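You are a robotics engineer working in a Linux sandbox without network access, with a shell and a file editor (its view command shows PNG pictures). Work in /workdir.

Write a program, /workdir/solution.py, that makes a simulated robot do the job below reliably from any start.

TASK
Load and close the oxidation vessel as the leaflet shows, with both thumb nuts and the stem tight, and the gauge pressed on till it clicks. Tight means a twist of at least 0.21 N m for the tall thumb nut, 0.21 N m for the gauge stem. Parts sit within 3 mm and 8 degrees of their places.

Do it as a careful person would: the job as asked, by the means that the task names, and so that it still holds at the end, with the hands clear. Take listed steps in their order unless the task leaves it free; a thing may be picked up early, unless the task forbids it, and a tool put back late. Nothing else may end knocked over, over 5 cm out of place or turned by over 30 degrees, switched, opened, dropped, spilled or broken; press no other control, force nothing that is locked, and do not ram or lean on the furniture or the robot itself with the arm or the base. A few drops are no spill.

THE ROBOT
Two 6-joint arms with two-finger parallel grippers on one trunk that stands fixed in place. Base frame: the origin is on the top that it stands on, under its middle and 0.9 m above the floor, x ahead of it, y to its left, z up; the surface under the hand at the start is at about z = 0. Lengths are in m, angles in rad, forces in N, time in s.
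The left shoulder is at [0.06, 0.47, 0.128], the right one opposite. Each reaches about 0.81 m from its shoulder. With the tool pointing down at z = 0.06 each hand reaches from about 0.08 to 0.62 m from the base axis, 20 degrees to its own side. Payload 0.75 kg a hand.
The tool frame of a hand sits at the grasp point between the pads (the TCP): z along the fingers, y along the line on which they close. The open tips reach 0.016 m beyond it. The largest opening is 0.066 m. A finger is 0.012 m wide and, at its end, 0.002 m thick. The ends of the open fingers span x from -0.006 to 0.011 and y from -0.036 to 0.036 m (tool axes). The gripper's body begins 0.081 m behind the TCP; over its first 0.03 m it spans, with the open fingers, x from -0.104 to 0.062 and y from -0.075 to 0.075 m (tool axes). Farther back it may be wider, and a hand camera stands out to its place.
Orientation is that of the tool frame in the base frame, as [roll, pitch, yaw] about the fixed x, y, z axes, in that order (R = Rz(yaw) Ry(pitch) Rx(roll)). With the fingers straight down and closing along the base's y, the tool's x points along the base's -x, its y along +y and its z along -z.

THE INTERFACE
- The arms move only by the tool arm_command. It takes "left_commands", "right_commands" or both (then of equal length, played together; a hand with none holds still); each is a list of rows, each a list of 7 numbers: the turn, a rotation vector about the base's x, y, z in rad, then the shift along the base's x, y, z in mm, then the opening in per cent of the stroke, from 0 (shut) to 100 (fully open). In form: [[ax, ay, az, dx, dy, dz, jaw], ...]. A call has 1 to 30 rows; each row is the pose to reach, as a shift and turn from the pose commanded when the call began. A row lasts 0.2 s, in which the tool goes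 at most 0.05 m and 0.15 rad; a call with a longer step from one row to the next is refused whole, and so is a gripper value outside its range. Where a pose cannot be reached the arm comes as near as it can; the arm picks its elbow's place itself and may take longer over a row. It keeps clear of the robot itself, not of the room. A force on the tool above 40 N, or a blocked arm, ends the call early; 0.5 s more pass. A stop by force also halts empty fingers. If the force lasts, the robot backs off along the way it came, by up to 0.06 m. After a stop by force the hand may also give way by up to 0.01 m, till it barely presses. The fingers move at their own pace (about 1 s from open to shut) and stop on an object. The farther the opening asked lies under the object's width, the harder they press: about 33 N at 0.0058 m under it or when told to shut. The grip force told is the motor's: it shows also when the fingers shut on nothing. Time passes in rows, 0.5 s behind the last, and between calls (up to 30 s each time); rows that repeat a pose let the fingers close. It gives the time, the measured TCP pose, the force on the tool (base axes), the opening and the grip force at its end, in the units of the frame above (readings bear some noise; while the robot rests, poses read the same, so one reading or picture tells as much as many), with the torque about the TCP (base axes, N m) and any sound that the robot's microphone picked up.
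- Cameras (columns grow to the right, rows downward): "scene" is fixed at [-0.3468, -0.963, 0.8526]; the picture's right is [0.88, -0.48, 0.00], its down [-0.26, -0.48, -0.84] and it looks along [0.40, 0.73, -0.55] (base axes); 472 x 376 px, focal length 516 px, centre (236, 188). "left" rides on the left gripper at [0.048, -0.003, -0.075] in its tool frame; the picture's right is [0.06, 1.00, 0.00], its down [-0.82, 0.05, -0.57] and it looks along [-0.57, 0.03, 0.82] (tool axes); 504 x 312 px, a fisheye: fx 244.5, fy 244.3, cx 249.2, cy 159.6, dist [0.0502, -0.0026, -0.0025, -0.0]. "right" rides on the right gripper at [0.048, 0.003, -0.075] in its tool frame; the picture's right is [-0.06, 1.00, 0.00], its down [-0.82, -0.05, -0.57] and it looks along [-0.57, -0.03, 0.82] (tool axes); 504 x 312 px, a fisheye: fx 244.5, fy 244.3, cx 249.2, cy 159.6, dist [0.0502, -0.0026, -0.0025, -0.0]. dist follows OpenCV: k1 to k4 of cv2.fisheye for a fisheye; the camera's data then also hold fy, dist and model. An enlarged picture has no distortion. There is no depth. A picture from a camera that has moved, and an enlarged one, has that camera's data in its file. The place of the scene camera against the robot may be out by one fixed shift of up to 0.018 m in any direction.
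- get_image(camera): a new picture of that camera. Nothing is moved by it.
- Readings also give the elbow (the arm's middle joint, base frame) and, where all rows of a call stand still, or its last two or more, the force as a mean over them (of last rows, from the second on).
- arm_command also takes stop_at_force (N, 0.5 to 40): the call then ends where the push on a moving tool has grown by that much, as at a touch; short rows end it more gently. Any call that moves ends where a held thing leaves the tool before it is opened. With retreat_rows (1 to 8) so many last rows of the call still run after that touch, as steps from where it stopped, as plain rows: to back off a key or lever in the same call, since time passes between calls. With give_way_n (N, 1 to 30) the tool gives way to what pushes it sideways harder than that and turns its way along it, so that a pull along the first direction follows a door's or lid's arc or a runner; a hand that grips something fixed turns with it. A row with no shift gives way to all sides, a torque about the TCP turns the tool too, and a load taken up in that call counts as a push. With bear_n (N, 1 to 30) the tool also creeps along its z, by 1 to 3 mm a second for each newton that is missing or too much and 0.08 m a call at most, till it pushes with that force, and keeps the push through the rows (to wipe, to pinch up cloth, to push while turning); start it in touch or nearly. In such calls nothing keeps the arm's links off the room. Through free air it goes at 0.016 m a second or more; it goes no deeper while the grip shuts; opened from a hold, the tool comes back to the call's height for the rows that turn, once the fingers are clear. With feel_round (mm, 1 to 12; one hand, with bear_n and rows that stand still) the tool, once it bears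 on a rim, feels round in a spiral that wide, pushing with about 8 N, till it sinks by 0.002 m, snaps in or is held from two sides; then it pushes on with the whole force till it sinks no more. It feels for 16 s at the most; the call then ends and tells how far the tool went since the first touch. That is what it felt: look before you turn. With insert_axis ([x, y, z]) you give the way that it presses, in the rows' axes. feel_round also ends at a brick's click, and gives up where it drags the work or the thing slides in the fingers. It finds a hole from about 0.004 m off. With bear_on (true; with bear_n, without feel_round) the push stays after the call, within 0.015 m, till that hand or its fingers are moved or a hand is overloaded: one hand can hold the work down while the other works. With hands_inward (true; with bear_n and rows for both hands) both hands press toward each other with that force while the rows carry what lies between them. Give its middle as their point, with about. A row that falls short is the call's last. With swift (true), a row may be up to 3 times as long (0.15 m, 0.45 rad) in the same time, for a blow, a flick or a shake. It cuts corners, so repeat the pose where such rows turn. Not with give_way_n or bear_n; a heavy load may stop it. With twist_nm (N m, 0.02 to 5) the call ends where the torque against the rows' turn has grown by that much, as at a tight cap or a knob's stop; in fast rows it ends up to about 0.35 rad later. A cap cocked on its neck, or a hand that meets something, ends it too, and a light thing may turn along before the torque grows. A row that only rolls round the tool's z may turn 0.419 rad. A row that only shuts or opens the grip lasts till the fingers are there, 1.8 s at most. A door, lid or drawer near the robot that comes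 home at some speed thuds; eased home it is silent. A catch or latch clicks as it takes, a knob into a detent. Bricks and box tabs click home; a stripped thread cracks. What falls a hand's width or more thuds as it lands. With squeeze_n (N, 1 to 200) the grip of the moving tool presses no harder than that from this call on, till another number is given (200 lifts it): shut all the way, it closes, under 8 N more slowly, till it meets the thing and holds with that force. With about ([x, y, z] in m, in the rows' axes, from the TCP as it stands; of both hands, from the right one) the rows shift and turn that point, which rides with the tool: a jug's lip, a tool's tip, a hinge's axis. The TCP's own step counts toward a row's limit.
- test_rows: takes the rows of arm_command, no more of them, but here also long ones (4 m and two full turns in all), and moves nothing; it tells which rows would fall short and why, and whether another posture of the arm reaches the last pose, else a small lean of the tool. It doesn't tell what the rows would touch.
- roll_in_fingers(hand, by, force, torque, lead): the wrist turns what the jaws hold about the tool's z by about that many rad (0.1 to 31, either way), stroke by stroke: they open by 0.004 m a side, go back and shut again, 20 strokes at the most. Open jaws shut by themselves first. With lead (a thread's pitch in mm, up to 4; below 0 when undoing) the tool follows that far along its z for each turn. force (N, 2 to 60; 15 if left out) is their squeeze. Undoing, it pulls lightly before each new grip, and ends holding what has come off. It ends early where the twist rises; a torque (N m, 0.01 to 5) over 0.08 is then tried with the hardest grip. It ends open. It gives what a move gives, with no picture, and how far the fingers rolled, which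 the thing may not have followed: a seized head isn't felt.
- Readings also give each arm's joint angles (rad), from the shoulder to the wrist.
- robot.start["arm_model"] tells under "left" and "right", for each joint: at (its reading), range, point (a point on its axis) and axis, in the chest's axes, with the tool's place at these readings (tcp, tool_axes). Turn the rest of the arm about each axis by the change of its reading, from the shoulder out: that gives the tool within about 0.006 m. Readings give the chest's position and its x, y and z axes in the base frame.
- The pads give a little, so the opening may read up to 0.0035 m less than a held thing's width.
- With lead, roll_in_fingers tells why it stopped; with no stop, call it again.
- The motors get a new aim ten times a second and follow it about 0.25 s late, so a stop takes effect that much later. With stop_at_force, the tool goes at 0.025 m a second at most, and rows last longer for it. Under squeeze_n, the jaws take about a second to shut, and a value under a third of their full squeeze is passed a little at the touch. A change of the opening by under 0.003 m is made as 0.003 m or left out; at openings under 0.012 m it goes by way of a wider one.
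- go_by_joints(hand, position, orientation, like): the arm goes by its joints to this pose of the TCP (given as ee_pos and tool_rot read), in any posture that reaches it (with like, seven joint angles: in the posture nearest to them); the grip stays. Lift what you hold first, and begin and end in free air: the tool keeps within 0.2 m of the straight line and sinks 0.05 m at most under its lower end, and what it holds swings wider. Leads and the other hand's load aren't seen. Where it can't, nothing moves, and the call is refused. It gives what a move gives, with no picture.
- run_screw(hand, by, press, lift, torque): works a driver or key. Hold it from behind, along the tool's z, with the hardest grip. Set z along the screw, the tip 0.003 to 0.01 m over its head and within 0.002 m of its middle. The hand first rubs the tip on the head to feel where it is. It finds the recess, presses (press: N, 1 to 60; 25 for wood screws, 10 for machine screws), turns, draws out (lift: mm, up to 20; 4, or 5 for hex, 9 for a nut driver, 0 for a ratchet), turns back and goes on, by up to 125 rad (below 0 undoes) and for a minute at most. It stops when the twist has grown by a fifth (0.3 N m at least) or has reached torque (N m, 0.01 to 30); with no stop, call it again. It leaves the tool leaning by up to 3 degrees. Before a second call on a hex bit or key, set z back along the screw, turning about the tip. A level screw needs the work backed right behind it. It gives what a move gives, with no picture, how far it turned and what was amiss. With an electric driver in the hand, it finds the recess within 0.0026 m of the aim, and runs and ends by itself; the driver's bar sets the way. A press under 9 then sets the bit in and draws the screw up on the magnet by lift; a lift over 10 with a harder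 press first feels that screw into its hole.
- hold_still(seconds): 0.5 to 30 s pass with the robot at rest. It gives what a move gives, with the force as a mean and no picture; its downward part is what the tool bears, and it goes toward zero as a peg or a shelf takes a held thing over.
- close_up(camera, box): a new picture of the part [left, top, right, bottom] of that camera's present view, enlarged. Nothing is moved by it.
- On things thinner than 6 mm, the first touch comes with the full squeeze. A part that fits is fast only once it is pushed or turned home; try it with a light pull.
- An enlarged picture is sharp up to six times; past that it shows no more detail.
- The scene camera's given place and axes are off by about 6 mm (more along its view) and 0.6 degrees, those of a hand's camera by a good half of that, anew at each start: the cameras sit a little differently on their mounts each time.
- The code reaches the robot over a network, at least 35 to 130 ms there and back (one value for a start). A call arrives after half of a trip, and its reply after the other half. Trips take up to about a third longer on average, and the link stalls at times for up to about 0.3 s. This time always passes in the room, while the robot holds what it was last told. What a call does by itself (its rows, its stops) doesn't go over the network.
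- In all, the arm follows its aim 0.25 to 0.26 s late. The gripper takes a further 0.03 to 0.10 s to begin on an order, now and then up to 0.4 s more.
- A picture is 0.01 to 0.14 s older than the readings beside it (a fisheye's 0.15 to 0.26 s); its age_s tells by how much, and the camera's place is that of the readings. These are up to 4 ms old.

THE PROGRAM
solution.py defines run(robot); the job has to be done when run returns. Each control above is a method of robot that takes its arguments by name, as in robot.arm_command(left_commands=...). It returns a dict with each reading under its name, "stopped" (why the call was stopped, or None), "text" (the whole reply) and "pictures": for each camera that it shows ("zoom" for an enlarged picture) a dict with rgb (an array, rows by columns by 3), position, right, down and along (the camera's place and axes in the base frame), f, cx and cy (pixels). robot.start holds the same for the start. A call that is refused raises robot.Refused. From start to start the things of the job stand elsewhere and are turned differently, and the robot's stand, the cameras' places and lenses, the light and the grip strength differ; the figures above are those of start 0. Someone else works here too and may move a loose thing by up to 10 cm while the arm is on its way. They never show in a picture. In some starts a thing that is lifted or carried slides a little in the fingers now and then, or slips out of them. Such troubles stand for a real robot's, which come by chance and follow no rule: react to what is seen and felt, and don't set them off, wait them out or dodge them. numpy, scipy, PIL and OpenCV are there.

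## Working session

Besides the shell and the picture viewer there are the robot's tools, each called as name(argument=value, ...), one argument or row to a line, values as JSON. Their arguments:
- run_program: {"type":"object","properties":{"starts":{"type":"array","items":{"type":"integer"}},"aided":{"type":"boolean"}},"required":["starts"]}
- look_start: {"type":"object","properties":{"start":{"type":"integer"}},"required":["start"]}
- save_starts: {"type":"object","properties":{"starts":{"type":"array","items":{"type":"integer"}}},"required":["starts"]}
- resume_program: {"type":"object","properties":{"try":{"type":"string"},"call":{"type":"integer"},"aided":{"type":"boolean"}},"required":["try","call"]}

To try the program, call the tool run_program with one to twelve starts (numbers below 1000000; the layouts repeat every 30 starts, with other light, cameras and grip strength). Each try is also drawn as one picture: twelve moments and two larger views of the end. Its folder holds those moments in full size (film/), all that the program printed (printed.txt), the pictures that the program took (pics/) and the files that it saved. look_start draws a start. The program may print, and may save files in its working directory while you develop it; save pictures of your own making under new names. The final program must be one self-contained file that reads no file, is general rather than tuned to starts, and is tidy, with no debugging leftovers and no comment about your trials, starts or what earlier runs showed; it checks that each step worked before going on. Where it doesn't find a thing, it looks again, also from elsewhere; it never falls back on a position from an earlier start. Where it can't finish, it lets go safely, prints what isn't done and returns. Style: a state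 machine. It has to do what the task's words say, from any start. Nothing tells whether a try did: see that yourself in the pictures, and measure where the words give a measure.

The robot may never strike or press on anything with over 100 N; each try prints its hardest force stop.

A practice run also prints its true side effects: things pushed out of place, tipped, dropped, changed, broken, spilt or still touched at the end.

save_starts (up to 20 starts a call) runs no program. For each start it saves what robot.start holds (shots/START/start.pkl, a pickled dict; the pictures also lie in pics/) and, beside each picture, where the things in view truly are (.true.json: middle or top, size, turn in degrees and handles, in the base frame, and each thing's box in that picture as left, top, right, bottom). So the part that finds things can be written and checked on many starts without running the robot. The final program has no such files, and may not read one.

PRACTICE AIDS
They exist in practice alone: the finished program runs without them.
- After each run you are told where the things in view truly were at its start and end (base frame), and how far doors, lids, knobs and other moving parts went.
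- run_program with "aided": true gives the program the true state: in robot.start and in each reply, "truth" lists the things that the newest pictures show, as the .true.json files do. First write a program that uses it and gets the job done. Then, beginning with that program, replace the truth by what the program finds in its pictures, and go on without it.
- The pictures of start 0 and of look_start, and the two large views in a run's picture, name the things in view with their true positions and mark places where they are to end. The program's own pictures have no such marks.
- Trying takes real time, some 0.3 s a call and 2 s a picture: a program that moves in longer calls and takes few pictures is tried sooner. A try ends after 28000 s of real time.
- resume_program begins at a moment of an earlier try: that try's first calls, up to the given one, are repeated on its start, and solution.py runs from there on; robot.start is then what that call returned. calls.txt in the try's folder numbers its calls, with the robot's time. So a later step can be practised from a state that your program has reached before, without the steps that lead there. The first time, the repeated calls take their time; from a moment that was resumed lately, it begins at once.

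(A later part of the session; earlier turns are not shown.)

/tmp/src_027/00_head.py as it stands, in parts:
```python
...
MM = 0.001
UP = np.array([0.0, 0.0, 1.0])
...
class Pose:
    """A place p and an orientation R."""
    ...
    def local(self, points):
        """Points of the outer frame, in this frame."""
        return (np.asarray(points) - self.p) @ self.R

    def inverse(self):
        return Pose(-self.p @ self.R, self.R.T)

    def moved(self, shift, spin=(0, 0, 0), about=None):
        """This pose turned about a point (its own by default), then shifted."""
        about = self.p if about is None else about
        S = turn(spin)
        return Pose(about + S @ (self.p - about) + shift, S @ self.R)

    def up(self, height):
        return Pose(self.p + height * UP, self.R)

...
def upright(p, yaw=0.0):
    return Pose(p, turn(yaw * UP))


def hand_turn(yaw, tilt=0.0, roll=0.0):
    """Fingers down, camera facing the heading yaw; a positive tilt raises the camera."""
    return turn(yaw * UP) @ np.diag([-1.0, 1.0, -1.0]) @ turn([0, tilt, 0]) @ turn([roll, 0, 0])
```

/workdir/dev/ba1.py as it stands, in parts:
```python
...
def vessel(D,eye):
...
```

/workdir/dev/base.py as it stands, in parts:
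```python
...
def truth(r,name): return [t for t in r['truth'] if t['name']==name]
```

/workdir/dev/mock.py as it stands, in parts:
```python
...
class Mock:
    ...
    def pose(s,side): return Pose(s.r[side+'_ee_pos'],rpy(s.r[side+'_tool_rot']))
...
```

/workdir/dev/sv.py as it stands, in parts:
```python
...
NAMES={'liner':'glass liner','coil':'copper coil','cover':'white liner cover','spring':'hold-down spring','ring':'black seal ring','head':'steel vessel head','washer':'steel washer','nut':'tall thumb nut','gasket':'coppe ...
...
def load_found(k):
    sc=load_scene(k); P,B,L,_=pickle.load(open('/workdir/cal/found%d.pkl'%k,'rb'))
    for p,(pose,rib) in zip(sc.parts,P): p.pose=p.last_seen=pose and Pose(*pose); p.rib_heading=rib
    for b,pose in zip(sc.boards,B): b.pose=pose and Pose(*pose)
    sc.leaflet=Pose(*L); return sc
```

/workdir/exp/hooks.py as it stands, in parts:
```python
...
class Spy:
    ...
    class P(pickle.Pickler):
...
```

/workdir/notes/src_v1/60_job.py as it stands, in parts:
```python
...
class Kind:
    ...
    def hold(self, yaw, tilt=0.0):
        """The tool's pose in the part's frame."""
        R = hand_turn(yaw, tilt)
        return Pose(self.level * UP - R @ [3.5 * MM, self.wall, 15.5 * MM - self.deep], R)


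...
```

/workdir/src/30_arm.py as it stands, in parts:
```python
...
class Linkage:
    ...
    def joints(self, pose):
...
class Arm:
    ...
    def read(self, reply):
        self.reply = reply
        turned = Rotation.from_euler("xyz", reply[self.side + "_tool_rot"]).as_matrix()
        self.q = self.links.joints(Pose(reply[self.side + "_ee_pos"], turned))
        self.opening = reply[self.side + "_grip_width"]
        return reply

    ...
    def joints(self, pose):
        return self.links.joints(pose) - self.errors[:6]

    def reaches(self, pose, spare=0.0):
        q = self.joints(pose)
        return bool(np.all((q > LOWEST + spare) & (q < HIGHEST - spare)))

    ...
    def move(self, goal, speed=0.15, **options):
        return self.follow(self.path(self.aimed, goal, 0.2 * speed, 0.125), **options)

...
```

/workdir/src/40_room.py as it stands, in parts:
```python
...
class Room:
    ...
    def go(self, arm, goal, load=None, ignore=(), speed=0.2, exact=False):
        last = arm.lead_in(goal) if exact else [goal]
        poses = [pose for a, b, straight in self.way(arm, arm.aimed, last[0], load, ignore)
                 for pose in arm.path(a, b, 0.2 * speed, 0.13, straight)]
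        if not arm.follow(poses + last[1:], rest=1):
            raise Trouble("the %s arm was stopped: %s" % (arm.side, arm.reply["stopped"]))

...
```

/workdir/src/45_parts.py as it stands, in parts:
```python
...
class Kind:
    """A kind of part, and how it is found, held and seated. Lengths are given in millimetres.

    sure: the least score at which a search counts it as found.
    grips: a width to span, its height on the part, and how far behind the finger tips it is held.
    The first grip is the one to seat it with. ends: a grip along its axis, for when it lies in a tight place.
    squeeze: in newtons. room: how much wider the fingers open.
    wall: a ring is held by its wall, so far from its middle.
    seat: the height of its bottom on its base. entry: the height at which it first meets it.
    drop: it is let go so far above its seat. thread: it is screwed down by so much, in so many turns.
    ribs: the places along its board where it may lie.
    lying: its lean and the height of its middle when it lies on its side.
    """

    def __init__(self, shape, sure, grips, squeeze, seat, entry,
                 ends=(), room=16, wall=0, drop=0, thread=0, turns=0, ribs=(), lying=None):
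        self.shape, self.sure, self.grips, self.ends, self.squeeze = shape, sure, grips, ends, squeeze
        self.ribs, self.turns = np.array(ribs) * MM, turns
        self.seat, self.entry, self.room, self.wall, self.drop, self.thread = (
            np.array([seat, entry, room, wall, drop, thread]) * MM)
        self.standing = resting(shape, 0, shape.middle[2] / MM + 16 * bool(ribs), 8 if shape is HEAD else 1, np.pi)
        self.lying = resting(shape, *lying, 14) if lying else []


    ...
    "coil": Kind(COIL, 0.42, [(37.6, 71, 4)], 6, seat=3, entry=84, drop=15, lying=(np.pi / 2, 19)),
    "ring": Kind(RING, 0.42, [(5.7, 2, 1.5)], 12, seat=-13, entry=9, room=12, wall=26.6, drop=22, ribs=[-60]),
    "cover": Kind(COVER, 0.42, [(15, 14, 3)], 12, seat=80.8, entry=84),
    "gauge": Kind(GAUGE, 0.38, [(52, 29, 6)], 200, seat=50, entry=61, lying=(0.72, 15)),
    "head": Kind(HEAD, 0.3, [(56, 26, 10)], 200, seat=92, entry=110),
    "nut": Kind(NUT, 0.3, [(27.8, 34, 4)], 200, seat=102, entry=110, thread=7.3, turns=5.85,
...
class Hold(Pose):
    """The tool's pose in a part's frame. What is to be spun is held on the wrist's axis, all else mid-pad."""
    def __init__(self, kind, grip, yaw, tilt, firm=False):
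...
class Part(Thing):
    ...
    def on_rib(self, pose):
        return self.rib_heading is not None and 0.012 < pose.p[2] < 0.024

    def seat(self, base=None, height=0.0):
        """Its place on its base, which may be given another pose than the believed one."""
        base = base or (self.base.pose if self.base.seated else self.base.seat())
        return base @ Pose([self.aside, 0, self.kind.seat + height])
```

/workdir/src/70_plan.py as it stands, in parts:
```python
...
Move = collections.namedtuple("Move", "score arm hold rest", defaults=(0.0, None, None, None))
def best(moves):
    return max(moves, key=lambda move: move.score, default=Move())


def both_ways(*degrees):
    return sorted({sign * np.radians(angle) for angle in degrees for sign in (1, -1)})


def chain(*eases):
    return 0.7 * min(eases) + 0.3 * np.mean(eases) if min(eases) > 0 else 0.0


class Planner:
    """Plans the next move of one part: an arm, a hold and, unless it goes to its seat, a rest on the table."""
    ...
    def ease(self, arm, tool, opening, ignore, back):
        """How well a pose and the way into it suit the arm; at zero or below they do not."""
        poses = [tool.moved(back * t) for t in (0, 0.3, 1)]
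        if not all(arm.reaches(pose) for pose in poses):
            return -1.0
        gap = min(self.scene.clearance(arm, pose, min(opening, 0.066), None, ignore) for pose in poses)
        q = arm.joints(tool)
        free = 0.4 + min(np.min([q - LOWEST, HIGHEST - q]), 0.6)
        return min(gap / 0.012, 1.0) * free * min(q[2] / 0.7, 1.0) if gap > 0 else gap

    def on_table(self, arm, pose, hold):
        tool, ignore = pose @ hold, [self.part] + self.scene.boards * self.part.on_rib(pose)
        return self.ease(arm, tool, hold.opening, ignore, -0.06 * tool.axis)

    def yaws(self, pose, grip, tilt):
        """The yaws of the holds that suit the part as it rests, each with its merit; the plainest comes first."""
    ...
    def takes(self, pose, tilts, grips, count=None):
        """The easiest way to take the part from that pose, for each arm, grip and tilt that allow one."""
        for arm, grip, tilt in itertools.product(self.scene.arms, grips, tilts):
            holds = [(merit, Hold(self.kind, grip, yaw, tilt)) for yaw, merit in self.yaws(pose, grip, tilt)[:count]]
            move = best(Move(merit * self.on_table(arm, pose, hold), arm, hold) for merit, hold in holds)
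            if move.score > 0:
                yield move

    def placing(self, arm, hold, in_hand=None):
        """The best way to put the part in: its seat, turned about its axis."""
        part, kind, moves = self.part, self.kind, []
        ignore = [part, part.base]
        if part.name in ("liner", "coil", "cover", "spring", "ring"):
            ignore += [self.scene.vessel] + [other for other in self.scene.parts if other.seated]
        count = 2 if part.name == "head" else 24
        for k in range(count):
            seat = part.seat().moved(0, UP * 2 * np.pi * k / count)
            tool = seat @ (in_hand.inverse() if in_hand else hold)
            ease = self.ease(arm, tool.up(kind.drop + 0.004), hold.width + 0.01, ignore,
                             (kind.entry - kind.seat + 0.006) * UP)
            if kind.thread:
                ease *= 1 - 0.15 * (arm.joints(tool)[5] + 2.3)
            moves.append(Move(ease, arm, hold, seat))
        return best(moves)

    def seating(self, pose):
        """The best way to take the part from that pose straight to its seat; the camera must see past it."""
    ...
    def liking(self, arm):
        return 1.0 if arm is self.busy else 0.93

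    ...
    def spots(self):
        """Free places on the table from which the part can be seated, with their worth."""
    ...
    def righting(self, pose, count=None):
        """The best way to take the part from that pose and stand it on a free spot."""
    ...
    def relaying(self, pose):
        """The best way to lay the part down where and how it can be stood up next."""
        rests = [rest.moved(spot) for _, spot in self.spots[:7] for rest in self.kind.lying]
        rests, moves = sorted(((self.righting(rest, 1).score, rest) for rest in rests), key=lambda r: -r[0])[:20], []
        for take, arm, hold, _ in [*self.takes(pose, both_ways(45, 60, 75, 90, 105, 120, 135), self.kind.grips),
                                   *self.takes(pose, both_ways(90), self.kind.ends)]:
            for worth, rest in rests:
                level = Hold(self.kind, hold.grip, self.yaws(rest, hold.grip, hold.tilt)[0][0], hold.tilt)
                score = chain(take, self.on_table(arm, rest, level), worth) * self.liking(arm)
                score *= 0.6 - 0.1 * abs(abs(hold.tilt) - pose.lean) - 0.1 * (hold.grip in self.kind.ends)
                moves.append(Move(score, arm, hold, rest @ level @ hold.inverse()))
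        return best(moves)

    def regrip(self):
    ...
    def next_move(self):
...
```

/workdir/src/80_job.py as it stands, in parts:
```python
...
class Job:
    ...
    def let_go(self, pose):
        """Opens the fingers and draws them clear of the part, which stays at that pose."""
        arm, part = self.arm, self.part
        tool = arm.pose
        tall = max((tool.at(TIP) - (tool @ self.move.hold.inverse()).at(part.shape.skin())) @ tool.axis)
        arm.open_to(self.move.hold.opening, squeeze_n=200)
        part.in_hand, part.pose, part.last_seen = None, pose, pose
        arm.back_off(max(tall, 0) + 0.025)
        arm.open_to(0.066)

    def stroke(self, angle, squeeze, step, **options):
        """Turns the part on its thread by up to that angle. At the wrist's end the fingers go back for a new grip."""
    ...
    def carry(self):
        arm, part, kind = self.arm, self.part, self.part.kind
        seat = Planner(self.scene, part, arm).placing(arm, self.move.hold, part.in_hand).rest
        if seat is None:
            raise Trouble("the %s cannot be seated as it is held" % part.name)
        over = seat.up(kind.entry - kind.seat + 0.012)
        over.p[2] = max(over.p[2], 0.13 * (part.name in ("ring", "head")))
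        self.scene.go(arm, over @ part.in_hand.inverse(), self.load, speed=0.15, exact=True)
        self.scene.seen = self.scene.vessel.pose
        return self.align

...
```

```bash
cd /workdir && cat exp/hooks.py dev/build.py dev/mock.py dev/lg dev/show.py; ls runs | tail -20; ls exp dev
```

```text
import pickle,base64,time,os,io,traceback
np.set_printoptions(precision=2,suppress=True,linewidth=200)
DEV=dict(n=0,calls=0,log=open('log.txt','w'),robot=None,clock=0,job=None)
def log(*a): print('[%d %.0f]'%(DEV['calls'],DEV['clock']),*[round(x,4) if isinstance(x,float) else x for x in a],file=DEV['log'],flush=True)
class Spy:
    def __init__(s,robot): s.robot=robot; s.start=robot.start; s.Refused=robot.Refused; s.truth={}; s.latest={}; s.keys=set(robot.start); s.note(robot.start)
    def note(s,r):
        seen={}
        for t in r.get('truth',[]): seen.setdefault(t['name'],[]).append(t)
        s.truth.update(seen); s.latest=seen; DEV['clock']=r.get('clock',DEV['clock'])
    def __getattr__(s,name):
        def call(**k):
            try: r=getattr(s.robot,name)(**k)
            except s.Refused as e: DEV['calls']+=1; log('REFUSED',name,e); raise
            DEV['calls']+=1; s.note(r)
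            if r.get('stopped'): log('STOP',name,r['stopped'])
            for key,val in r.items():
                if key not in s.keys and 'mean force' not in key and 'joints allow' not in key and 'of its own' not in key and key not in('fingers rolled','strokes','stopped','text','truth'): log('NOTE',name,key,val)
            return r
        return call
NAMES={'liner':'glass liner','coil':'copper coil','cover':'white liner cover','spring':'hold-down spring','ring':'black seal ring','head':'steel vessel head','washer':'steel washer','nut':'tall thumb nut','gasket':'copper gasket','stem':'gauge stem','gauge':'pressure gauge'}
def tz(name): return [(t['centre'],t['tilt'],t['foot_top_z'][0],t['yaw']) for t in DEV['robot'].latest.get(NAMES[name],[])]
def shape_name(shape): return next((k for k,v in globals().items() if v is shape),'mix')
_fit=fit
def fit(view,shape,guesses,stiffness,others=(),tries=4):
    f=_fit(view,shape,guesses,stiffness,others,tries)
    if tries>2:
        DEV['n']+=1; nm='f%03d_%s'%(DEV['n'],shape_name(shape)); os.makedirs('fits',exist_ok=True)
        g=min(guesses,key=lambda g:np.linalg.norm(turn_vector(f.pose.R@g.R.T)))
        log(' ',nm,'q %.2f n %d'%(f.quality,f.count),'p',np.round(f.pose.p*1000,1),'d',np.round((f.pose.at(shape.middle)-g.at(shape.middle))*1000,1),'lean %.1f'%np.degrees(f.pose.lean))
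        P=lambda p:(p.p,p.R)
        pickle.dump(dict(png=cv2.imencode('.jpg',view.rgb,[1,95])[1],f=view.f,centre=view.centre,free=np.packbits(view.free),camera=P(view.camera),shape=shape_name(shape),bodies=shape.bodies,guesses=[P(g) for g in guesses],stiffness=stiffness,others=[(o.bodies,P(p)) for o,p in others],pose=P(f.pose),quality=f.quality,truth=DEV['robot'].latest,state=DEV['job'].state.__name__),open('fits/%s.pkl'%nm,'wb'))
    return f
def shared(): return {**{k:v for k,v in globals().items() if isinstance(v,Shape) or isinstance(v,type) and v.__module__==Pose.__module__},**{'K'+k:v for k,v in KINDS.items()},'robot':DEV['robot'],'refused':DEV['robot'].Refused}
def dumps(job):
    ids={id(v):k for k,v in shared().items()}
    class P(pickle.Pickler):
        def persistent_id(s,o):
            if id(o) in ids: return ids[id(o)]
            if isinstance(o,dict) and 'rgb' in o: return ('pic',{k:v for k,v in o.items() if k!='rgb'},cv2.imencode('.jpg',o['rgb'],[1,93])[1])
    for a in job.arms: a.reply={k:v for k,v in a.reply.items() if k not in('pictures','truth')}
    b=io.BytesIO(); P(b).dump((DEV['calls'],job)); return b.getvalue()
def loads(blob):
    S=shared()
    class U(pickle.Unpickler):
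        def persistent_load(s,k): return S[k] if isinstance(k,str) else {**k[1],'rgb':cv2.imdecode(k[2],1)}
    return U(io.BytesIO(blob)).load()
_follow=Arm.follow
def follow(self,poses,*a,**k):
    q0=self.q; ok=_follow(self,poses,*a,**k); g=poses[-1]; e=turn_vector(self.pose.R@g.R.T)
    if np.linalg.norm(e)>.05: log('      big miss',self.side,((self.pose.p-g.p)*1000).round(1),np.degrees(e).round(1),'q0',q0.round(2),'q',self.q.round(2),'dq',((self.q-self.joints(g))*1000).round())
    return ok
Arm.follow=follow
def watch(name):
    state=getattr(Job,name)
    @functools.wraps(state)
    def watched(self):
        os.makedirs('cp',exist_ok=True); p=self.part; tag='%04d_%s_%s'%(DEV['calls'],name,p.name if p else '')
        if name not in('choose','release'): open('cp/%s.pkl'%tag,'wb').write(dumps(self))
        if name!='choose': log('STATE',name,p and p.name,self.arm and self.arm.side)
        if DEV.get('until') and DEV['until'](self,name): return None
        try: nxt=state(self)
        except Trouble as e: log('TROUBLE',name,e,p and tz(p.name)); raise
        if name=='plan': m=self.move; log('PLAN %.2f'%m.score,m.arm.side,m.hold.grip,'tilt %.0f'%np.degrees(m.hold.tilt),m.arm.joints(p.pose@m.hold),m.rest and (m.rest.p*1000,np.degrees(m.rest.lean).round()))
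        if name in('check','reach','find','insert'): log('TRUTH',name,p.name,tz(p.name))
        return nxt
    setattr(Job,name,watched)
for _n in 'survey calibrate take_stock choose find plan reach lift set_down carry align insert screw tighten press release check tamp recover give_up clear_hands report'.split(): watch(_n)
def run(robot):
    r=DEV['robot']=Spy(robot)
    if robot.start['clock']>.01 and 'STATES' in globals(): DEV['calls'],job=loads(base64.b64decode(STATES[-1]))
    else: job=Job(r)
    DEV['job']=job
    if 'prepare' in globals(): prepare(job)
    try: job.run()
    except Exception: log('CRASH',traceback.format_exc()); print(traceback.format_exc()[-600:])
    if 'afterwards' in globals(): afterwards(job)
import sys,glob,base64,re
# usage: build.py [--final] [extra files...]  -> solution.py = src/*.py + extras
parts=[open(f).read().strip('\n') for f in sorted(glob.glob('/workdir/src/*.py'))]
if '--final' in sys.argv: parts=[re.sub(r'(?m)^ *log\(.*\n','',p+'\n').strip('\n') for p in parts]
for f in sys.argv[1:]:
    if f!='--final': parts.append('STATES=[%r]'%base64.b64encode(open(f,'rb').read()) if f.endswith('.pkl') else open(f).read().strip('\n'))
open('/workdir/solution.py','w').write('\n\n\n'.join(parts)+'\n')
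compile(open('/workdir/solution.py').read(),'solution.py','exec')
# whole state machine with ideal kinematics and stubbed vision: finds Python errors and planning dead ends
exec(open('/workdir/dev/sv.py').read())
import traceback
class Mock:
    class Refused(Exception): pass
    def __init__(s,S): s.start=S; s.r={k:v for k,v in S.items()}; s.r.update(stopped=None,text=''); s.t=0; s.calls=0; s.pics=0
    def pose(s,side): return Pose(s.r[side+'_ee_pos'],rpy(s.r[side+'_tool_rot']))
    def arm_command(s,left_commands=None,right_commands=None,**o):
        side='left' if left_commands else 'right'; rows=np.array(left_commands or right_commands); assert 1<=len(rows)<=30,len(rows)
        prev=np.zeros(7); P=s.pose(side)
        for row in rows:
            d=turn_vector(turn(row[:3])@turn(prev[:3]).T); roll=np.linalg.norm(np.cross(d,P.axis))<.01 and not row[3:6].any()
            assert np.linalg.norm(row[3:6]-prev[3:6])<=50 and np.linalg.norm(d)<=(.419 if roll else .15),(row,prev); prev=row
        P=P.moved(rows[-1,3:6]*MM,rows[-1,:3]); s.t+=.65+.2*len(rows); s.calls+=1
        s.r=dict(s.r,stopped=None,heard='click'); s.r[side+'_moment']=[0,0,.35 if s.job.part.turns_left<.05 else .06]; s.r[side+'_ee_pos']=P.p; s.r[side+'_tool_rot']=Rotation.from_matrix(P.R).as_euler('xyz')
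        s.r[side+'_grip_width']=rows[-1,6]*.00066 if rows[-1,6] else s.job.move.hold.width
        return s.r
    def roll_in_fingers(s,hand,**k): s.t+=20; s.r[hand+'_grip_width']=.04; return dict(s.r,stopped='the twist at the wrist rose to the torque asked for')
    def close_up(s,camera,box):
        a=s.job.arms[camera=='right']; C=s.pose(camera)@a.told_mount; s.pics+=1; s.t+=.3
        return dict(pictures=dict(zoom=dict(rgb=np.zeros((504,504,3),np.uint8),position=C.p,right=C.R[:,0],down=C.R[:,1],along=C.R[:,2],f=600,cx=252,cy=252)))
def fit(view,shape,guesses,*a,**k): return Fit(guesses[0],.8,300)
def tz(n): return []
def log(*a):
    if a[0]=='way': print('[way',job.state.__name__,job.part.name,a[1],']',end=' ')
PLAY=PLAY*0; Arm.order=lambda s,q:q
for k in (range(int(sys.argv[1]),30,int(sys.argv[2])) if len(sys.argv)==3 else map(int,sys.argv[2:])):
    sc=load_found(k); t0=time.time(); r=Mock(pickle.load(open(calfile(k),'rb'))[1]); job=r.job=Job(r)
    S=job.scene; S.leaflet=sc.leaflet; S.vessel.pose=upright(sc.vessel.pose.p,np.pi/2)
    for a,b in zip(S.parts+S.boards,sc.parts+sc.boards): a.pose=a.last_seen=b.pose; a.rib_heading=getattr(b,'rib_heading',None)
    S.parts[5].pose=upright(S.parts[5].pose.p,np.radians(sc.truth[NAMES['head']][0]['yaw']))
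    S.locate=lambda parts,*a,**k:[setattr(p,'pose',p.last_seen) for p in parts]
    S.seen=S.vessel.pose; job.state=job.choose; print('==',k,end=' ')
    try: job.run()
    except Exception: traceback.print_exc(limit=-3,file=sys.stdout)
    print('   sim %.0f s, %d moves, %d pics, cpu %.0f'%(r.t,r.calls,r.pics,time.time()-t0),flush=True)
#!/bin/bash
# lg RUN_START from to [grep -v pattern]
d=$(ls -d /workdir/runs/$1* | tail -1)
awk -v a=${2:-0} -v b=${3:-99999} '{n=substr($1,2)+0; if($0 !~ /^\[/ || (n>=a && n<=b)) print}' $d/log.txt | grep -v -E "joints allow|of its own|${4:-   approach}" | sed -e 's/  */ /g' -e 's/\[ /[/g' -e 's/np.float64//g'| cut -c1-${W:-240}
# show.py RUN cols width fit-numbers...  : overlays of logged fits
exec(open('/workdir/dev/lib.py').read())
def load_fit(f):
    d=pickle.load(open(f,'rb')); c=d['centre']+.5
    v=View(dict(rgb=cv2.imdecode(d['png'],1),f=d['f'],cx=c[0],cy=c[1]),Pose(*d['camera'])); v.free=np.unpackbits(d['free']).reshape(504,504)
    d['view']=v; d['S']=Shape(*d['bodies']); d['O']=[(Shape(*b),Pose(*p)) for b,p in d['others']]; d['G']=[Pose(*g) for g in d['guesses']]; d['P']=Pose(*d['pose'])
    return d
def rundir(r): return sorted(glob.glob('/workdir/runs/%s*'%r))[-1]
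if __name__=='__main__':
    R=rundir(sys.argv[1]); ims=[]
    for n in sys.argv[4:]:
        raw=n.endswith('r'); ds=[load_fit(glob.glob(R+'/fits/f%03d_*'%int(k))[0]) for k in n.rstrip('r').split('+')]
        sc=max(1,int(sys.argv[3])/504)
        im=overlay(ds[0]['view'],[] if raw else [(d['S'],d['P'],d['O']) for d in ds],sc,gamma=.85)
        cv2.putText(im,'%s q%.2f'%(n,ds[0]['quality']),(5,20),0,.7,(0,0,255),2); ims.append(im)
    mont(ims,'/workdir/view/m.png',int(sys.argv[2]),w=int(sys.argv[3]))
024_start22
024_start23
024_start24
024_start25
024_start26
024_start27
024_start28
024_start29
025_start30
025_start33
025_start37
026_start30
026_start33
026_start37
027_start30
027_start33
027_start37
027_start48
028_start48
029_start48
dev:
a1.py
ba1.py
ba2.py
base.py
base2.py
build.py
dims.py
em1.py
fing.py
hand.py
kin.py
lg
lib.py
mock.py
mont.py
show.py
sv.py
t_find.py
t_plan.py
vis0.py
vis1.py

exp:
e1.py
e10.py
e11.py
e2.py
e20.py
e21.py
e3.py
e4.py
e5.py
e6.py
e7.py
e8.py
e9.py
hooks.py
```

```bash
cd /workdir && sed -i 's/return self.rib_heading is not None and 0.012 < pose.p\[2\] < 0.024/return self.rib_heading is not None and bool(0.012 < pose.p[2] < 0.024)/' src/45_parts.py
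export OMP_NUM_THREADS=1 OPENBLAS_NUM_THREADS=1; (timeout 550 python3 dev/mock.py - 9 22 18 7 10 > /tmp/m1.txt 2>&1 &  timeout 550 python3 dev/mock.py - 23 17 11 25 0 > /tmp/m2.txt 2>&1; wait); cat /tmp/m1.txt /tmp/m2.txt
```

```text
== 9 The vessel is loaded and closed.
   sim 828 s, 379 moves, 147 pics, cpu 18
== 22 plan: no arm can take the stem to its place
plan: no arm can take the stem to its place
plan: no arm can take the stem to its place
plan: no arm can take the stem to its place
plan: no arm can take the stem to its place
plan: no arm can take the stem to its place
plan: no arm can take the stem to its place
plan: no arm can take the stem to its place
plan: no arm can take the stem to its place
plan: no arm can take the stem to its place
Not done: stem, gauge
   sim 681 s, 310 moves, 131 pics, cpu 126
== 18 [way carry liner 0.005 ] The vessel is loaded and closed.
   sim 837 s, 389 moves, 152 pics, cpu 22
== 7 [way set_down nut 0.005 ] The vessel is loaded and closed.
   sim 911 s, 423 moves, 167 pics, cpu 38
== 10 [way set_down nut 0.005 ] The vessel is loaded and closed.
   sim 880 s, 399 moves, 157 pics, cpu 40
== 23 The vessel is loaded and closed.
   sim 842 s, 393 moves, 157 pics, cpu 38
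== 17 plan: no arm can take the stem to its place
plan: no arm can take the stem to its place
plan: no arm can take the stem to its place
plan: no arm can take the stem to its place
plan: no arm can take the stem to its place
plan: no arm can take the stem to its place
plan: no arm can take the stem to its place
plan: no arm can take the stem to its place
plan: no arm can take the stem to its place
plan: no arm can take the stem to its place
Not done: stem, gauge
   sim 700 s, 317 moves, 131 pics, cpu 142
== 11 [way carry gauge 0.005 ] The vessel is loaded and closed.
   sim 864 s, 391 moves, 152 pics, cpu 33
== 25 carry: there is no clear way for the right arm
carry: there is no clear way for the right arm
carry: there is no clear way for the right arm
carry: there is no clear way for the right arm
carry: there is no clear way for the right arm
carry: there is no clear way for the right arm
carry: there is no clear way for the right arm
carry: there is no clear way for the right arm
carry: there is no clear way for the right arm
Not done: head, washer, washer, nut, nut, gasket, stem, gauge
   sim 248 s, 113 moves, 57 pics, cpu 6
== 0 The vessel is loaded and closed.
   sim 926 s, 417 moves, 162 pics, cpu 46
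```

```bash
cd /workdir && cat dev/sv.py && cat dev/lib.py | head -60 && diff /tmp/src_027/70_plan.py src/70_plan.py; diff /tmp/src_027/30_arm.py src/30_arm.py | head -30
```

```text
# helpers: load a saved survey (runs 022-024) into the current classes
exec(open('/workdir/dev/lib.py').read()); os.chdir('/tmp')
if 'log' not in globals():
    def log(*a):
        if os.environ.get('V'): print(*a)
NAMES={'liner':'glass liner','coil':'copper coil','cover':'white liner cover','spring':'hold-down spring','ring':'black seal ring','head':'steel vessel head','washer':'steel washer','nut':'tall thumb nut','gasket':'copper gasket','stem':'gauge stem','gauge':'pressure gauge'}
def calfile(k): return sorted(glob.glob('/workdir/runs/02[234]_start%d/snaps.pkl'%k))[-1].replace('snaps','cp_cal')
def load_scene(k):
    calls,S,D,_=pickle.load(open(calfile(k),'rb'))
    class R: start=S
    arms=[Arm(R,s) for s in('left','right')]
    def un(d):
        if d[0]=='Pic': return {**d[1],'rgb':cv2.imdecode(d[1]['rgb'],1)}
        return Pose(d[1],d[2]) if d[0]=='Pose' else arms[d[1]=='right'] if d[0]=='Arm' else [un(y) for y in d[1]] if d[0]=='L' else d[1]
    for a,d in zip(arms,D[3:5]):
        for key in('mount','errors'): setattr(a,key,un(d[key]))
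    sc=Scene(arms); sc.vessel.pose=un(D[2]['pose']); sc.shots=un(D[0]['shots']); T={}
    for side,box,seen in pickle.load(open(calfile(k).replace('cp_cal','snaps'),'rb')):
        for nm,ts in seen.items():
            for t in ts:
                L=T.setdefault(nm,[])
                if not any(np.linalg.norm(np.subtract(t['centre'],u['centre']))<.01 for u in L): L.append(t)
    sc.truth=T
    return sc
def load_found(k):
    sc=load_scene(k); P,B,L,_=pickle.load(open('/workdir/cal/found%d.pkl'%k,'rb'))
    for p,(pose,rib) in zip(sc.parts,P): p.pose=p.last_seen=pose and Pose(*pose); p.rib_heading=rib
    for b,pose in zip(sc.boards,B): b.pose=pose and Pose(*pose)
    sc.leaflet=Pose(*L); return sc
import pickle,glob,sys,os,json,time
for _f in sorted(glob.glob('/workdir/src/*.py')): exec(compile(open(_f).read(),_f,'exec'))
sys.path.insert(0,'/workdir/dev')
from mont import mont
np.set_printoptions(precision=4,suppress=True,linewidth=200)
def rpy(v): return Rotation.from_euler('xyz',v).as_matrix()
def rawcam(p): return Pose(p['position'],Rotation.from_matrix(np.array([p['right'],p['down'],p['along']]).T).as_matrix())
def overlay(v,items,sc=1,gamma=1.0,crop=False):
    im=(255*(v.rgb[:,:,::-1]/255.)**gamma).astype(np.uint8)
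    im=cv2.resize(im,None,fx=sc,fy=sc,interpolation=cv2.INTER_CUBIC); U=[]
    for k,it in enumerate(items):
        o=Outline(v,*it,spacing=4/sc**.5); U.append(o.pixels)
        for p,w,l in zip(o.pixels,o.warm,o.light):
            x,y=np.round((p+.5)*sc-.5).astype(int)
            cv2.rectangle(im,(x,y),(x,y),(255,0,255) if w else (255,255,0) if l else [(0,230,0),(0,0,255)][k%2],-1)
    if crop and len(np.vstack(U)):
        U=np.vstack(U)*sc; a=np.maximum(U.min(0)-20,0).astype(int); b=(U.max(0)+20).astype(int); im=im[a[1]:b[1],a[0]:b[0]]
    return im
def load_survey(d):
    X=pickle.load(open(d+'/survey.pkl','rb')); S,M,shots=X[:3]
    class R: start=S
    arms={s:Arm(R,s) for s in('left','right')}
    for s,a in arms.items(): a.find_camera([sh for t,sh in shots if t==s])
    if len(X)>3:
        for s,a in arms.items(): a.errors=X[3][s]
    return S,arms,shots,X[4:]
32c32,33
<         return min(gap / 0.012, 1.0) * (0.4 + min(np.min([q - LOWEST, HIGHEST - q]), 0.6)) if gap > 0 else gap
---
>         free = 0.4 + min(np.min([q - LOWEST, HIGHEST - q]), 0.6)
>         return min(gap / 0.012, 1.0) * free * min(q[2] / 0.7, 1.0) if gap > 0 else gap
35c36
<         tool, ignore = pose @ hold, [self.part] + self.scene.boards * (self.part.rib_heading is not None)
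---
>         tool, ignore = pose @ hold, [self.part] + self.scene.boards * self.part.on_rib(pose)
46c47
<         elif self.part.rib_heading is not None:
---
>         elif self.part.on_rib(pose):
78,80c79,81
<         """The best way to take the part from that pose straight to its seat."""
<         found = Move()
<         for tilt in (0,) if self.kind.thread else (0, 15, 30, 45):
---
>         """The best way to take the part from that pose straight to its seat; the camera must see past it."""
>         found, grips = Move(), self.kind.grips[:1] if self.kind.thread or self.part.on_rib(pose) else self.kind.grips[-1:]
>         for tilt in np.radians([0] if self.kind.thread else [0, -15, 15, -30, -45]):
83,84c84,85
<                     Move(chain(take, self.placing(arm, hold).score) * (1 - 0.008 * tilt) * self.liking(arm), arm, hold)
<                     for take, arm, hold, _ in self.takes(pose, both_ways(tilt), self.kind.grips[:1])])
---
>                     Move(chain(take, self.placing(arm, hold).score) * (1 - 0.45 * abs(tilt)) * self.liking(arm), arm, hold)
>                     for take, arm, hold, _ in self.takes(pose, [tilt], grips)])
140a142,150
>     def regrip(self):
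>         """The best way to take hold of the part on its seat."""
>         grip, moves = self.kind.grips[0], []
>         for arm in self.scene.arms:
>             score, _, _, seat = self.placing(arm, Hold(self.kind, grip, 0, 0))
>             if score > 0:
>                 moves.append(Move(score * self.liking(arm), arm, Hold(self.kind, grip, seat.yaw - self.part.pose.yaw, 0, True)))
>         return best(moves)
> 
143,146c153
<             self.scene.seen = self.scene.vessel.pose
<             moves = [self.placing(arm, Hold(self.kind, self.kind.grips[0], 0, 0)) for arm in self.scene.arms]
<             _, arm, hold, seat = move = best(Move(move.score * self.liking(move.arm), *move[1:]) for move in moves)
<             return move if seat is None else Move(move.score, arm, Hold(self.kind, hold.grip, seat.yaw - self.part.pose.yaw, 0))
---
>             return self.regrip()
148,151c155,159
<         if move.score <= 0:
<             move = self.righting(self.part.pose)
<             if move.score < 0.4:
<                 move = best([move, self.relaying(self.part.pose)])
---
>         if move.score <= 0.3 * (self.part.rests == 0):
>             other = self.righting(self.part.pose)
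>             if other.score < 0.4 and self.kind.lying:
>                 other = best([other, self.relaying(self.part.pose)])
>             move = other if 0.6 * other.score > move.score else move
4c4
< LOWEST = np.array([-2.9, 0.22, 0.3, -1.9, 0.3, -2.88])
---
> LOWEST = np.array([-2.9, 0.22, 0.38, -1.9, 0.3, -2.88])
194c194
<     def spin(self, angle, **options):
---
>     def spin(self, angle, step=0.4, **options):
197,198c197,198
<         rows = [[*(axis * part).tolist(), 0, 0, 0, self.jaw] for part in np.linspace(0, angle, 2 + int(abs(angle) / 0.4))]
<         self.read(self.robot.arm_command(**{self.side + "_commands": rows[1:] + rows[-1:]}, **options))
---
>         rows = [[*(axis * part).tolist(), 0, 0, 0, self.jaw] for part in np.linspace(0, angle, 2 + int(abs(angle) / step))]
>         self.read(self.robot.arm_command(**{self.side + "_commands": rows[1:]}, **options))
202c202,207
<     def bear(self, force, rows, **options):
---
>     @property
>     def twist(self):
>         """The torque with which the fingers turn a thing, the wrist's own friction included."""
>         return -self.pose.axis @ self.reply[self.side + "_moment"]
> 
>     def bear(self, force, rows):
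204c209
<         self.send([self.aim] * (1 + rows), bear_n=force, insert_axis=[0, 0, -1], **options)
---
>         self.send([self.aim] * (1 + rows), bear_n=force, insert_axis=[0, 0, -1])
206,212c211
<         return self.reply["text"]
< 
```

```bash
cd /workdir && cat > dev/dbg.py <<'EOF'
exec(open('/workdir/dev/sv.py').read())
def setup(k,upto):
    sc=load_found(k)
    for a in sc.arms: a.errors=np.zeros(9)
    sc.vessel.pose=upright(sc.vessel.pose.p,np.pi/2)
    sc.parts[5].pose=upright(sc.parts[5].pose.p,np.radians(sc.truth[NAMES['head']][0]['yaw']))
    for p in sc.parts[:upto]: p.seated=True; p.pose=p.seat()
    sc.seen=sc.vessel.pose
    return sc
EOF
cat > /tmp/d1.py <<'EOF'
exec(open('/workdir/dev/dbg.py').read())
for k in (17,22):
    sc=setup(k,11); p=sc.parts[11]; P=Planner(sc,p,None)
    print(k,'vessel',sc.vessel.pose.p,'stem',p.pose.p,p.pose.axis,[round(np.linalg.norm((p.middle-a.links.shoulder)[:2]),3) for a in sc.arms],[round(np.linalg.norm((sc.vessel.pose.p-a.links.shoulder)[:2]),3) for a in sc.arms], 'leaflet',sc.leaflet.p, sc.leaflet.local(p.middle))
    print([ (round(w,2),s[:2]) for w,s in P.spots][:5])
    print([P.placing(a,Hold(p.kind,p.kind.grips[0],0,0)).score for a in sc.arms])
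    for t in P.takes(p.pose,both_ways(36,44,52,60,70,75,90,105,120,135),p.kind.grips): print(round(t.score,2),t.arm.side,t.hold.grip,np.degrees(t.hold.tilt).round(),t.arm.joints(p.pose@t.hold))
    for t in P.takes(p.pose,both_ways(90),p.kind.ends): print('end',round(t.score,2),t.arm.side,t.hold.grip,np.degrees(t.hold.tilt).round(),t.arm.joints(p.pose@t.hold))
print([(k,[round(np.linalg.norm((load_found(k).vessel.pose.p-a.links.shoulder)[:2]),3) for a in sc.arms]) for k in range(30)])
EOF
python3 /tmp/d1.py
```

```text
17 vessel [0.2885 0.0243 0.    ] stem [ 0.3645 -0.0608  0.0155] [-0.9301  0.3457 -0.1239] [np.float64(0.589), np.float64(0.503)] [np.float64(0.501), np.float64(0.545)] leaflet [ 0.4741 -0.1189  0.    ] [ 0.1309 -0.0546 -0.0615]
[(np.float64(0.84), array([0.39  , 0.1243])), (np.float64(0.83), array([ 0.14  , -0.0007])), (np.float64(0.83), array([0.14  , 0.0493])), (np.float64(0.82), array([0.34  , 0.1743])), (np.float64(0.81), array([0.39  , 0.1743]))]
[np.float64(0.8890907046352375), np.float64(-0.2094631645670103)]
0.68 right (27.6, 10, 4) -135.0 [ 0.7271  0.4988  0.8074  0.5737  1.6052 -2.1404]
0.61 right (27.6, 10, 4) -120.0 [ 0.76    0.7733  1.2572  0.553   1.0915 -2.3852]
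0.27 right (27.6, 10, 4) 105.0 [0.8453 0.8627 1.3721 0.3156 0.8637 0.9609]
0.71 right (27.6, 10, 4) 120.0 [0.7491 0.7576 1.2382 0.5513 1.0994 0.7492]
0.1 right (18.5, 54, 4) -135.0 [ 0.7992  0.5667  0.9582  0.5982  1.4987 -2.1298]
end 0.14 right (16, 8, -7) -90.0 [ 0.9278  1.0308  1.6995  0.1387  0.3444 -0.4394]
end 0.13 right (16, 8, -7) 90.0 [0.9223 1.0376 1.7265 0.1559 0.3251 2.6803]
22 vessel [0.2524 0.0697 0.    ] stem [ 0.2835 -0.0027  0.0168] [ 0.5897  0.7929 -0.1534] [np.float64(0.51), np.float64(0.547)] [np.float64(0.444), np.float64(0.573)] leaflet [ 0.4405 -0.0818  0.    ] [ 0.1191 -0.1141 -0.0542]
[(np.float64(0.91), array([0.315 , 0.2197])), (np.float64(0.87), array([0.265 , 0.2447])), (np.float64(0.9), array([0.365 , 0.2197])), (np.float64(0.87), array([0.315 , 0.2697])), (np.float64(0.88), array([0.415 , 0.2447]))]
[np.float64(0.9802437978977576), np.float64(-0.19587810127396277)]
0.09 right (27.6, 10, 4) -90.0 [ 0.9113  0.5335  0.8408  0.5513  1.4503 -0.097 ]
end 0.41 right (16, 8, -7) -90.0 [0.8951 0.561  0.8644 0.5477 1.4617 1.4626]
end 0.42 right (16, 8, -7) 90.0 [ 0.9061  0.564   0.8575  0.5494  1.4646 -1.6648]
[(0, [np.float64(0.529), np.float64(0.478)]), (1, [np.float64(0.531), np.float64(0.475)]), (2, [np.float64(0.504), np.float64(0.539)]), (3, [np.float64(0.573), np.float64(0.521)]), (4, [np.float64(0.505), np.float64(0.543)]), (5, [np.float64(0.572), np.float64(0.52)]), (6, [np.float64(0.572), np.float64(0.521)]), (7, [np.float64(0.488), np.float64(0.61)]), (8, [np.float64(0.571), np.float64(0.527)]), (9, [np.float64(0.467), np.float64(0.507)]), (10, [np.float64(0.574), np.float64(0.521)]), (11, [np.float64(0.571), np.float64(0.522)]), (12, [np.float64(0.504), np.float64(0.544)]), (13, [np.float64(0.437), np.float64(0.569)]), (14, [np.float64(0.568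), np.float64(0.519)]), (15, [np.float64(0.488), np.float64(0.611)]), (16, [np.float64(0.549), np.float64(0.494)]), (17, [np.float64(0.501), np.float64(0.544)]), (18, [np.float64(0.42), np.float64(0.633)]), (19, [np.float64(0.338), np.float64(0.73)]), (20, [np.float64(0.574), np.float64(0.519)]), (21, [np.float64(0.5), np.float64(0.541)]), (22, [np.float64(0.444), np.float64(0.573)]), (23, [np.float64(0.488), np.float64(0.606)]), (24, [np.float64(0.575), np.float64(0.52)]), (25, [np.float64(0.503), np.float64(0.547)]), (26, [np.float64(0.483), np.float64(0.523)]), (27, [np.float64(0.494), np.float64(0.608)]), (28, [np.float64(0.5), np.float64(0.536)]), (29, [np.float64(0.489), np.float64(0.609)])]
```

```bash
cd /workdir && cat > /tmp/d2.py <<'EOF'
exec(open('/workdir/dev/dbg.py').read())
k=25
sc=setup(k,5); p=sc.parts[5]; P=Planner(sc,p,None)
print(k,'vessel',sc.vessel.pose.p,'head',p.pose.p,p.pose.yaw,[round(np.linalg.norm((p.middle-a.links.shoulder)[:2]),3) for a in sc.arms])
m=P.next_move(); print(m.score,m.arm.side,np.degrees(m.hold.tilt),m.rest and m.rest.p)
print(P.seating(p.pose).score,P.righting(p.pose).score)
arm=m.arm; seat=P.placing(arm,m.hold).rest
for h in (0,.018,.03,.04,.05,.06): print(h,arm.joints(seat.up(h)@m.hold))
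print(arm.links.upper,arm.links.fore,arm.links.hand)
for r in (.45,.48,.5,.52,.54,.56):
    print(r,[round(arm.links.joints(Pose(arm.links.shoulder*[1,1,0]+[r,0,z],hand_turn(0)))[2],2) for z in (.0,.05,.1,.13,.16,.19,.22,.25)])
EOF
python3 /tmp/d2.py
```

```text
25 vessel [0.2936 0.0251 0.    ] head [ 0.4017 -0.2089 -0.0012] -1.5009831567151235 [np.float64(0.76), np.float64(0.43)]
0.46341464888897227 right 0.0 None
0.46341464888897227 0.6925804068526419
0 [ 1.1354  0.6342  0.5882  0.      1.6168 -2.0062]
0.018 [ 1.1354  0.6252  0.5116  0.      1.6844 -2.0062]
0.03 [ 1.1354  0.6135  0.4497  0.      1.7346 -2.0062]
0.04 [ 1.1354  0.5985  0.388   0.      1.7813 -2.0062]
0.05 [ 1.1354  0.5761  0.3117  0.      1.8352 -2.0062]
0.06 [ 1.1354  0.5384  0.2049  0.      1.9043 -2.0062]
0.3059254320908937 0.2999454117001959 0.19975132039613658
0.45 [np.float64(1.44), np.float64(1.39), np.float64(1.3), np.float64(1.24), np.float64(1.16), np.float64(1.07), np.float64(0.97), np.float64(0.84)]
0.48 [np.float64(1.28), np.float64(1.23), np.float64(1.14), np.float64(1.07), np.float64(0.99), np.float64(0.89), np.float64(0.77), np.float64(0.61)]
0.5 [np.float64(1.17), np.float64(1.11), np.float64(1.02), np.float64(0.95), np.float64(0.86), np.float64(0.75), np.float64(0.6), np.float64(0.39)]
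0.52 [np.float64(1.05), np.float64(0.98), np.float64(0.88), np.float64(0.8), np.float64(0.7), np.float64(0.56), np.float64(0.36), np.float64(0.0)]
0.54 [np.float64(0.91), np.float64(0.84), np.float64(0.72), np.float64(0.63), np.float64(0.49), np.float64(0.28), np.float64(0.0), np.float64(0.0)]
0.56 [np.float64(0.74), np.float64(0.66), np.float64(0.52), np.float64(0.38), np.float64(0.0), np.float64(0.0), np.float64(0.0), np.float64(0.0)]
```

```bash
cd /workdir && python3 - <<'EOF'
import re
def sub(f,a,b):
    s=open(f).read(); assert a in s,(f,a); open(f,'w').write(s.replace(a,b,1))
P='src/45_parts.py'
sub(P,"""    seat: the height of its bottom on its base. entry: the height at which it first meets it.
""","""    seat: the height of its bottom on its base. entry: the height at which it first meets it.
    over: it is carried to so far above its entry.
""")
sub(P,"""    def __init__(self, shape, sure, grips, squeeze, seat, entry,
                 ends=(), room=16, wall=0, drop=0, thread=0, turns=0, ribs=(), lying=None):""","""    def __init__(self, shape, sure, grips, squeeze, seat, entry,
                 over=12, ends=(), room=16, wall=0, drop=0, thread=0, turns=0, ribs=(), lying=None):""")
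sub(P,"""        self.seat, self.entry, self.room, self.wall, self.drop, self.thread = (
            np.array([seat, entry, room, wall, drop, thread]) * MM)""","""        self.seat, self.entry, self.hover, self.room, self.wall, self.drop, self.thread = (
            np.array([seat, entry, entry - seat + over, room, wall, drop, thread]) * MM)""")
sub(P,"seat=-13, entry=9, room=12, wall=26.6, drop=22, ribs=[-60]),","seat=-13, entry=9,\n                 over=20, room=12, wall=26.6, drop=22, ribs=[-60]),")
sub(P,"seat=92, entry=110),","seat=92, entry=110, over=20),")
P='src/80_job.py'
sub(P,"""        arm, part, kind = self.arm, self.part, self.part.kind
        seat = Planner""","""        arm, part = self.arm, self.part
        seat = Planner""")
sub(P,"""        over = seat.up(kind.entry - kind.seat + 0.012)
        over.p[2] = max(over.p[2], 0.13 * (part.name in ("ring", "head")))
        self.scene.go(arm, over @ part.in_hand.inverse(), self.load, speed=0.15, exact=True)
""","""        self.scene.go(arm, seat.up(part.kind.hover) @ part.in_hand.inverse(), self.load, speed=0.15, exact=True)
""")
P='src/70_plan.py'
sub(P,"""        poses = [tool.moved(back * t) for t in (0, 0.3, 1)]
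        if not all(arm.reaches(pose) for pose in poses):
            return -1.0
""","""        poses = [tool.moved(back * t) for t in (0, 0.3, 1)]
        if not all(arm.reaches(pose) for pose in poses):
            return -1.0
""")
sub(P,"""            ease = self.ease(arm, tool.up(kind.drop + 0.004), hold.width + 0.01, ignore,
                             (kind.entry - kind.seat + 0.006) * UP)
""","""            ease = self.ease(arm, tool.up(kind.drop + 0.004), hold.width + 0.01, ignore,
                             (kind.hover - kind.drop + 0.005) * UP)
""")
sub(P,"""        rests = [rest.moved(spot) for _, spot in self.spots[:7] for rest in self.kind.lying]
        rests, moves = sorted(((self.righting(rest, 1).score, rest) for rest in rests), key=lambda r: -r[0])[:20], []
        for take, arm, hold, _ in [*self.takes(pose, both_ways(45, 60, 75, 90, 105, 120, 135), self.kind.grips),
                                   *self.takes(pose, both_ways(90), self.kind.ends)]:
            for worth, rest in rests:
                level = Hold(self.kind, hold.grip, self.yaws(rest, hold.grip, hold.tilt)[0][0], hold.tilt)
                score = chain(take, self.on_table(arm, rest, level), worth) * self.liking(arm)
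                score *= 0.6 - 0.1 * abs(abs(hold.tilt) - pose.lean) - 0.1 * (hold.grip in self.kind.ends)
                moves.append(Move(score, arm, hold, rest @ level @ hold.inverse()))
        return best(moves)
""","""        rests, found = [rest.moved(spot) for _, spot in self.spots for rest in self.kind.lying], Move()
        worth = functools.cache(lambda rest: self.righting(rest, 1).score)
        takes = [*self.takes(pose, both_ways(45, 60, 75, 90, 105, 120, 135), self.kind.grips),
                 *self.takes(pose, both_ways(90), self.kind.ends)]
        for take, arm, hold, _ in sorted(takes, key=lambda move: -move.score):
            level = Hold(self.kind, hold.grip, self.yaws(rests[0], hold.grip, hold.tilt)[0][0], hold.tilt)
            merit = self.liking(arm) * (0.6 - 0.1 * abs(abs(hold.tilt) - pose.lean) - 0.1 * (hold.grip in self.kind.ends))
            for rest in rests:
                enough = (found.score + 0.03) / merit
                put = self.on_table(arm, rest, level) if chain(take, 1, 1) > enough else 0
                if chain(take, put, 1) > enough:
                    found = best([found, Move(merit * chain(take, put, worth(rest)), arm, hold, rest @ level @ hold.inverse())])
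        return found
""")
EOF
export OMP_NUM_THREADS=1 OPENBLAS_NUM_THREADS=1; (timeout 570 python3 dev/mock.py 0 2 > /tmp/m1.txt 2>&1 &  timeout 570 python3 dev/mock.py 1 2 > /tmp/m2.txt 2>&1; wait); cat /tmp/m1.txt /tmp/m2.txt | uniq -c
```

```text
      1 == 0 The vessel is loaded and closed.
      1    sim 907 s, 412 moves, 162 pics, cpu 35
      1 == 2 reach: there is no clear way for the left arm
      8 reach: there is no clear way for the left arm
      1 Not done: stem, gauge
      1    sim 802 s, 379 moves, 144 pics, cpu 31
      1 == 4 reach: there is no clear way for the left arm
      8 reach: there is no clear way for the left arm
      1 Not done: stem, gauge
      1    sim 846 s, 385 moves, 144 pics, cpu 34
      1 == 6 The vessel is loaded and closed.
      1    sim 881 s, 400 moves, 157 pics, cpu 29
      1 == 8 The vessel is loaded and closed.
      1    sim 872 s, 393 moves, 152 pics, cpu 20
      1 == 10 [way set_down nut 0.005 ] The vessel is loaded and closed.
      1    sim 876 s, 398 moves, 157 pics, cpu 49
      1 == 12 reach: there is no clear way for the left arm
      8 reach: there is no clear way for the left arm
      1 Not done: stem, gauge
      1    sim 828 s, 391 moves, 149 pics, cpu 39
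      1 == 14 reach: there is no clear way for the right arm
      8 reach: there is no clear way for the right arm
      1 Not done: stem, gauge
      1    sim 859 s, 401 moves, 154 pics, cpu 44
      1 == 16 The vessel is loaded and closed.
      1    sim 878 s, 402 moves, 157 pics, cpu 30
      1 == 18 [way carry liner 0.005 ] The vessel is loaded and closed.
      1    sim 832 s, 388 moves, 152 pics, cpu 21
      1 == 20 reach: there is no clear way for the right arm
      8 reach: there is no clear way for the right arm
      1 Not done: stem, gauge
      1    sim 775 s, 364 moves, 139 pics, cpu 31
      1 == 22 [way set_down stem 0.005 ] The vessel is loaded and closed.
      1    sim 886 s, 402 moves, 157 pics, cpu 29
      1 == 24 The vessel is loaded and closed.
      1    sim 852 s, 389 moves, 152 pics, cpu 33
      1 == 26 The vessel is loaded and closed.
      1    sim 884 s, 403 moves, 157 pics, cpu 37
      1 == 28 reach: there is no clear way for the left arm
      8 reach: there is no clear way for the left arm
      1 Not done: stem, gauge
      1    sim 841 s, 389 moves, 144 pics, cpu 29
      1 == 1 The vessel is loaded and closed.
      1    sim 871 s, 397 moves, 157 pics, cpu 33
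      1 == 3 The vessel is loaded and closed.
      1    sim 863 s, 389 moves, 152 pics, cpu 31
      1 == 5 The vessel is loaded and closed.
      1    sim 855 s, 388 moves, 152 pics, cpu 27
      1 == 7 The vessel is loaded and closed.
      1    sim 933 s, 428 moves, 167 pics, cpu 37
      1 == 9 The vessel is loaded and closed.
      1    sim 828 s, 379 moves, 147 pics, cpu 19
      1 == 11 [way carry gauge 0.005 ] The vessel is loaded and closed.
      1    sim 863 s, 391 moves, 152 pics, cpu 41
      1 == 13 The vessel is loaded and closed.
      1    sim 895 s, 411 moves, 162 pics, cpu 31
      1 == 15 The vessel is loaded and closed.
      1    sim 911 s, 413 moves, 162 pics, cpu 44
      1 == 17 [way set_down stem 0.005 ] reach: there is no clear way for the left arm
      8 reach: there is no clear way for the left arm
      1 Not done: stem, gauge
      1    sim 847 s, 394 moves, 149 pics, cpu 38
      1 == 19 The vessel is loaded and closed.
      1    sim 832 s, 393 moves, 157 pics, cpu 28
      1 == 21 [way set_down stem 0.005 ] reach: there is no clear way for the left arm
      8 reach: there is no clear way for the left arm
      1 Not done: stem, gauge
      1    sim 843 s, 393 moves, 149 pics, cpu 40
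      1 == 23 The vessel is loaded and closed.
      1    sim 838 s, 393 moves, 157 pics, cpu 31
      1 == 25 [way set_down stem 0.0 ] The vessel is loaded and closed.
      1    sim 891 s, 405 moves, 157 pics, cpu 27
      1 == 27 Traceback (most recent call last):
      1   File "/workdir/src/80_job.py", line 167, in plan
      1     move = Planner(self.scene, part, self.arm).next_move()
      1   File "/workdir/src/70_plan.py", line 161, in next_move
      1     other = best([other, self.relaying(self.part.pose)])
      1                          ~~~~~~~~~~~~~^^^^^^^^^^^^^^^^
      1   File "/workdir/src/70_plan.py", line 136, in relaying
      1     level = Hold(self.kind, hold.grip, self.yaws(rests[0], hold.grip, hold.tilt)[0][0], hold.tilt)
      1                                                  ~~~~~^^^
      1 IndexError: list index out of range
      1    sim 410 s, 176 moves, 85 pics, cpu 11
      1 == 29 The vessel is loaded and closed.
      1    sim 861 s, 398 moves, 157 pics, cpu 27
```

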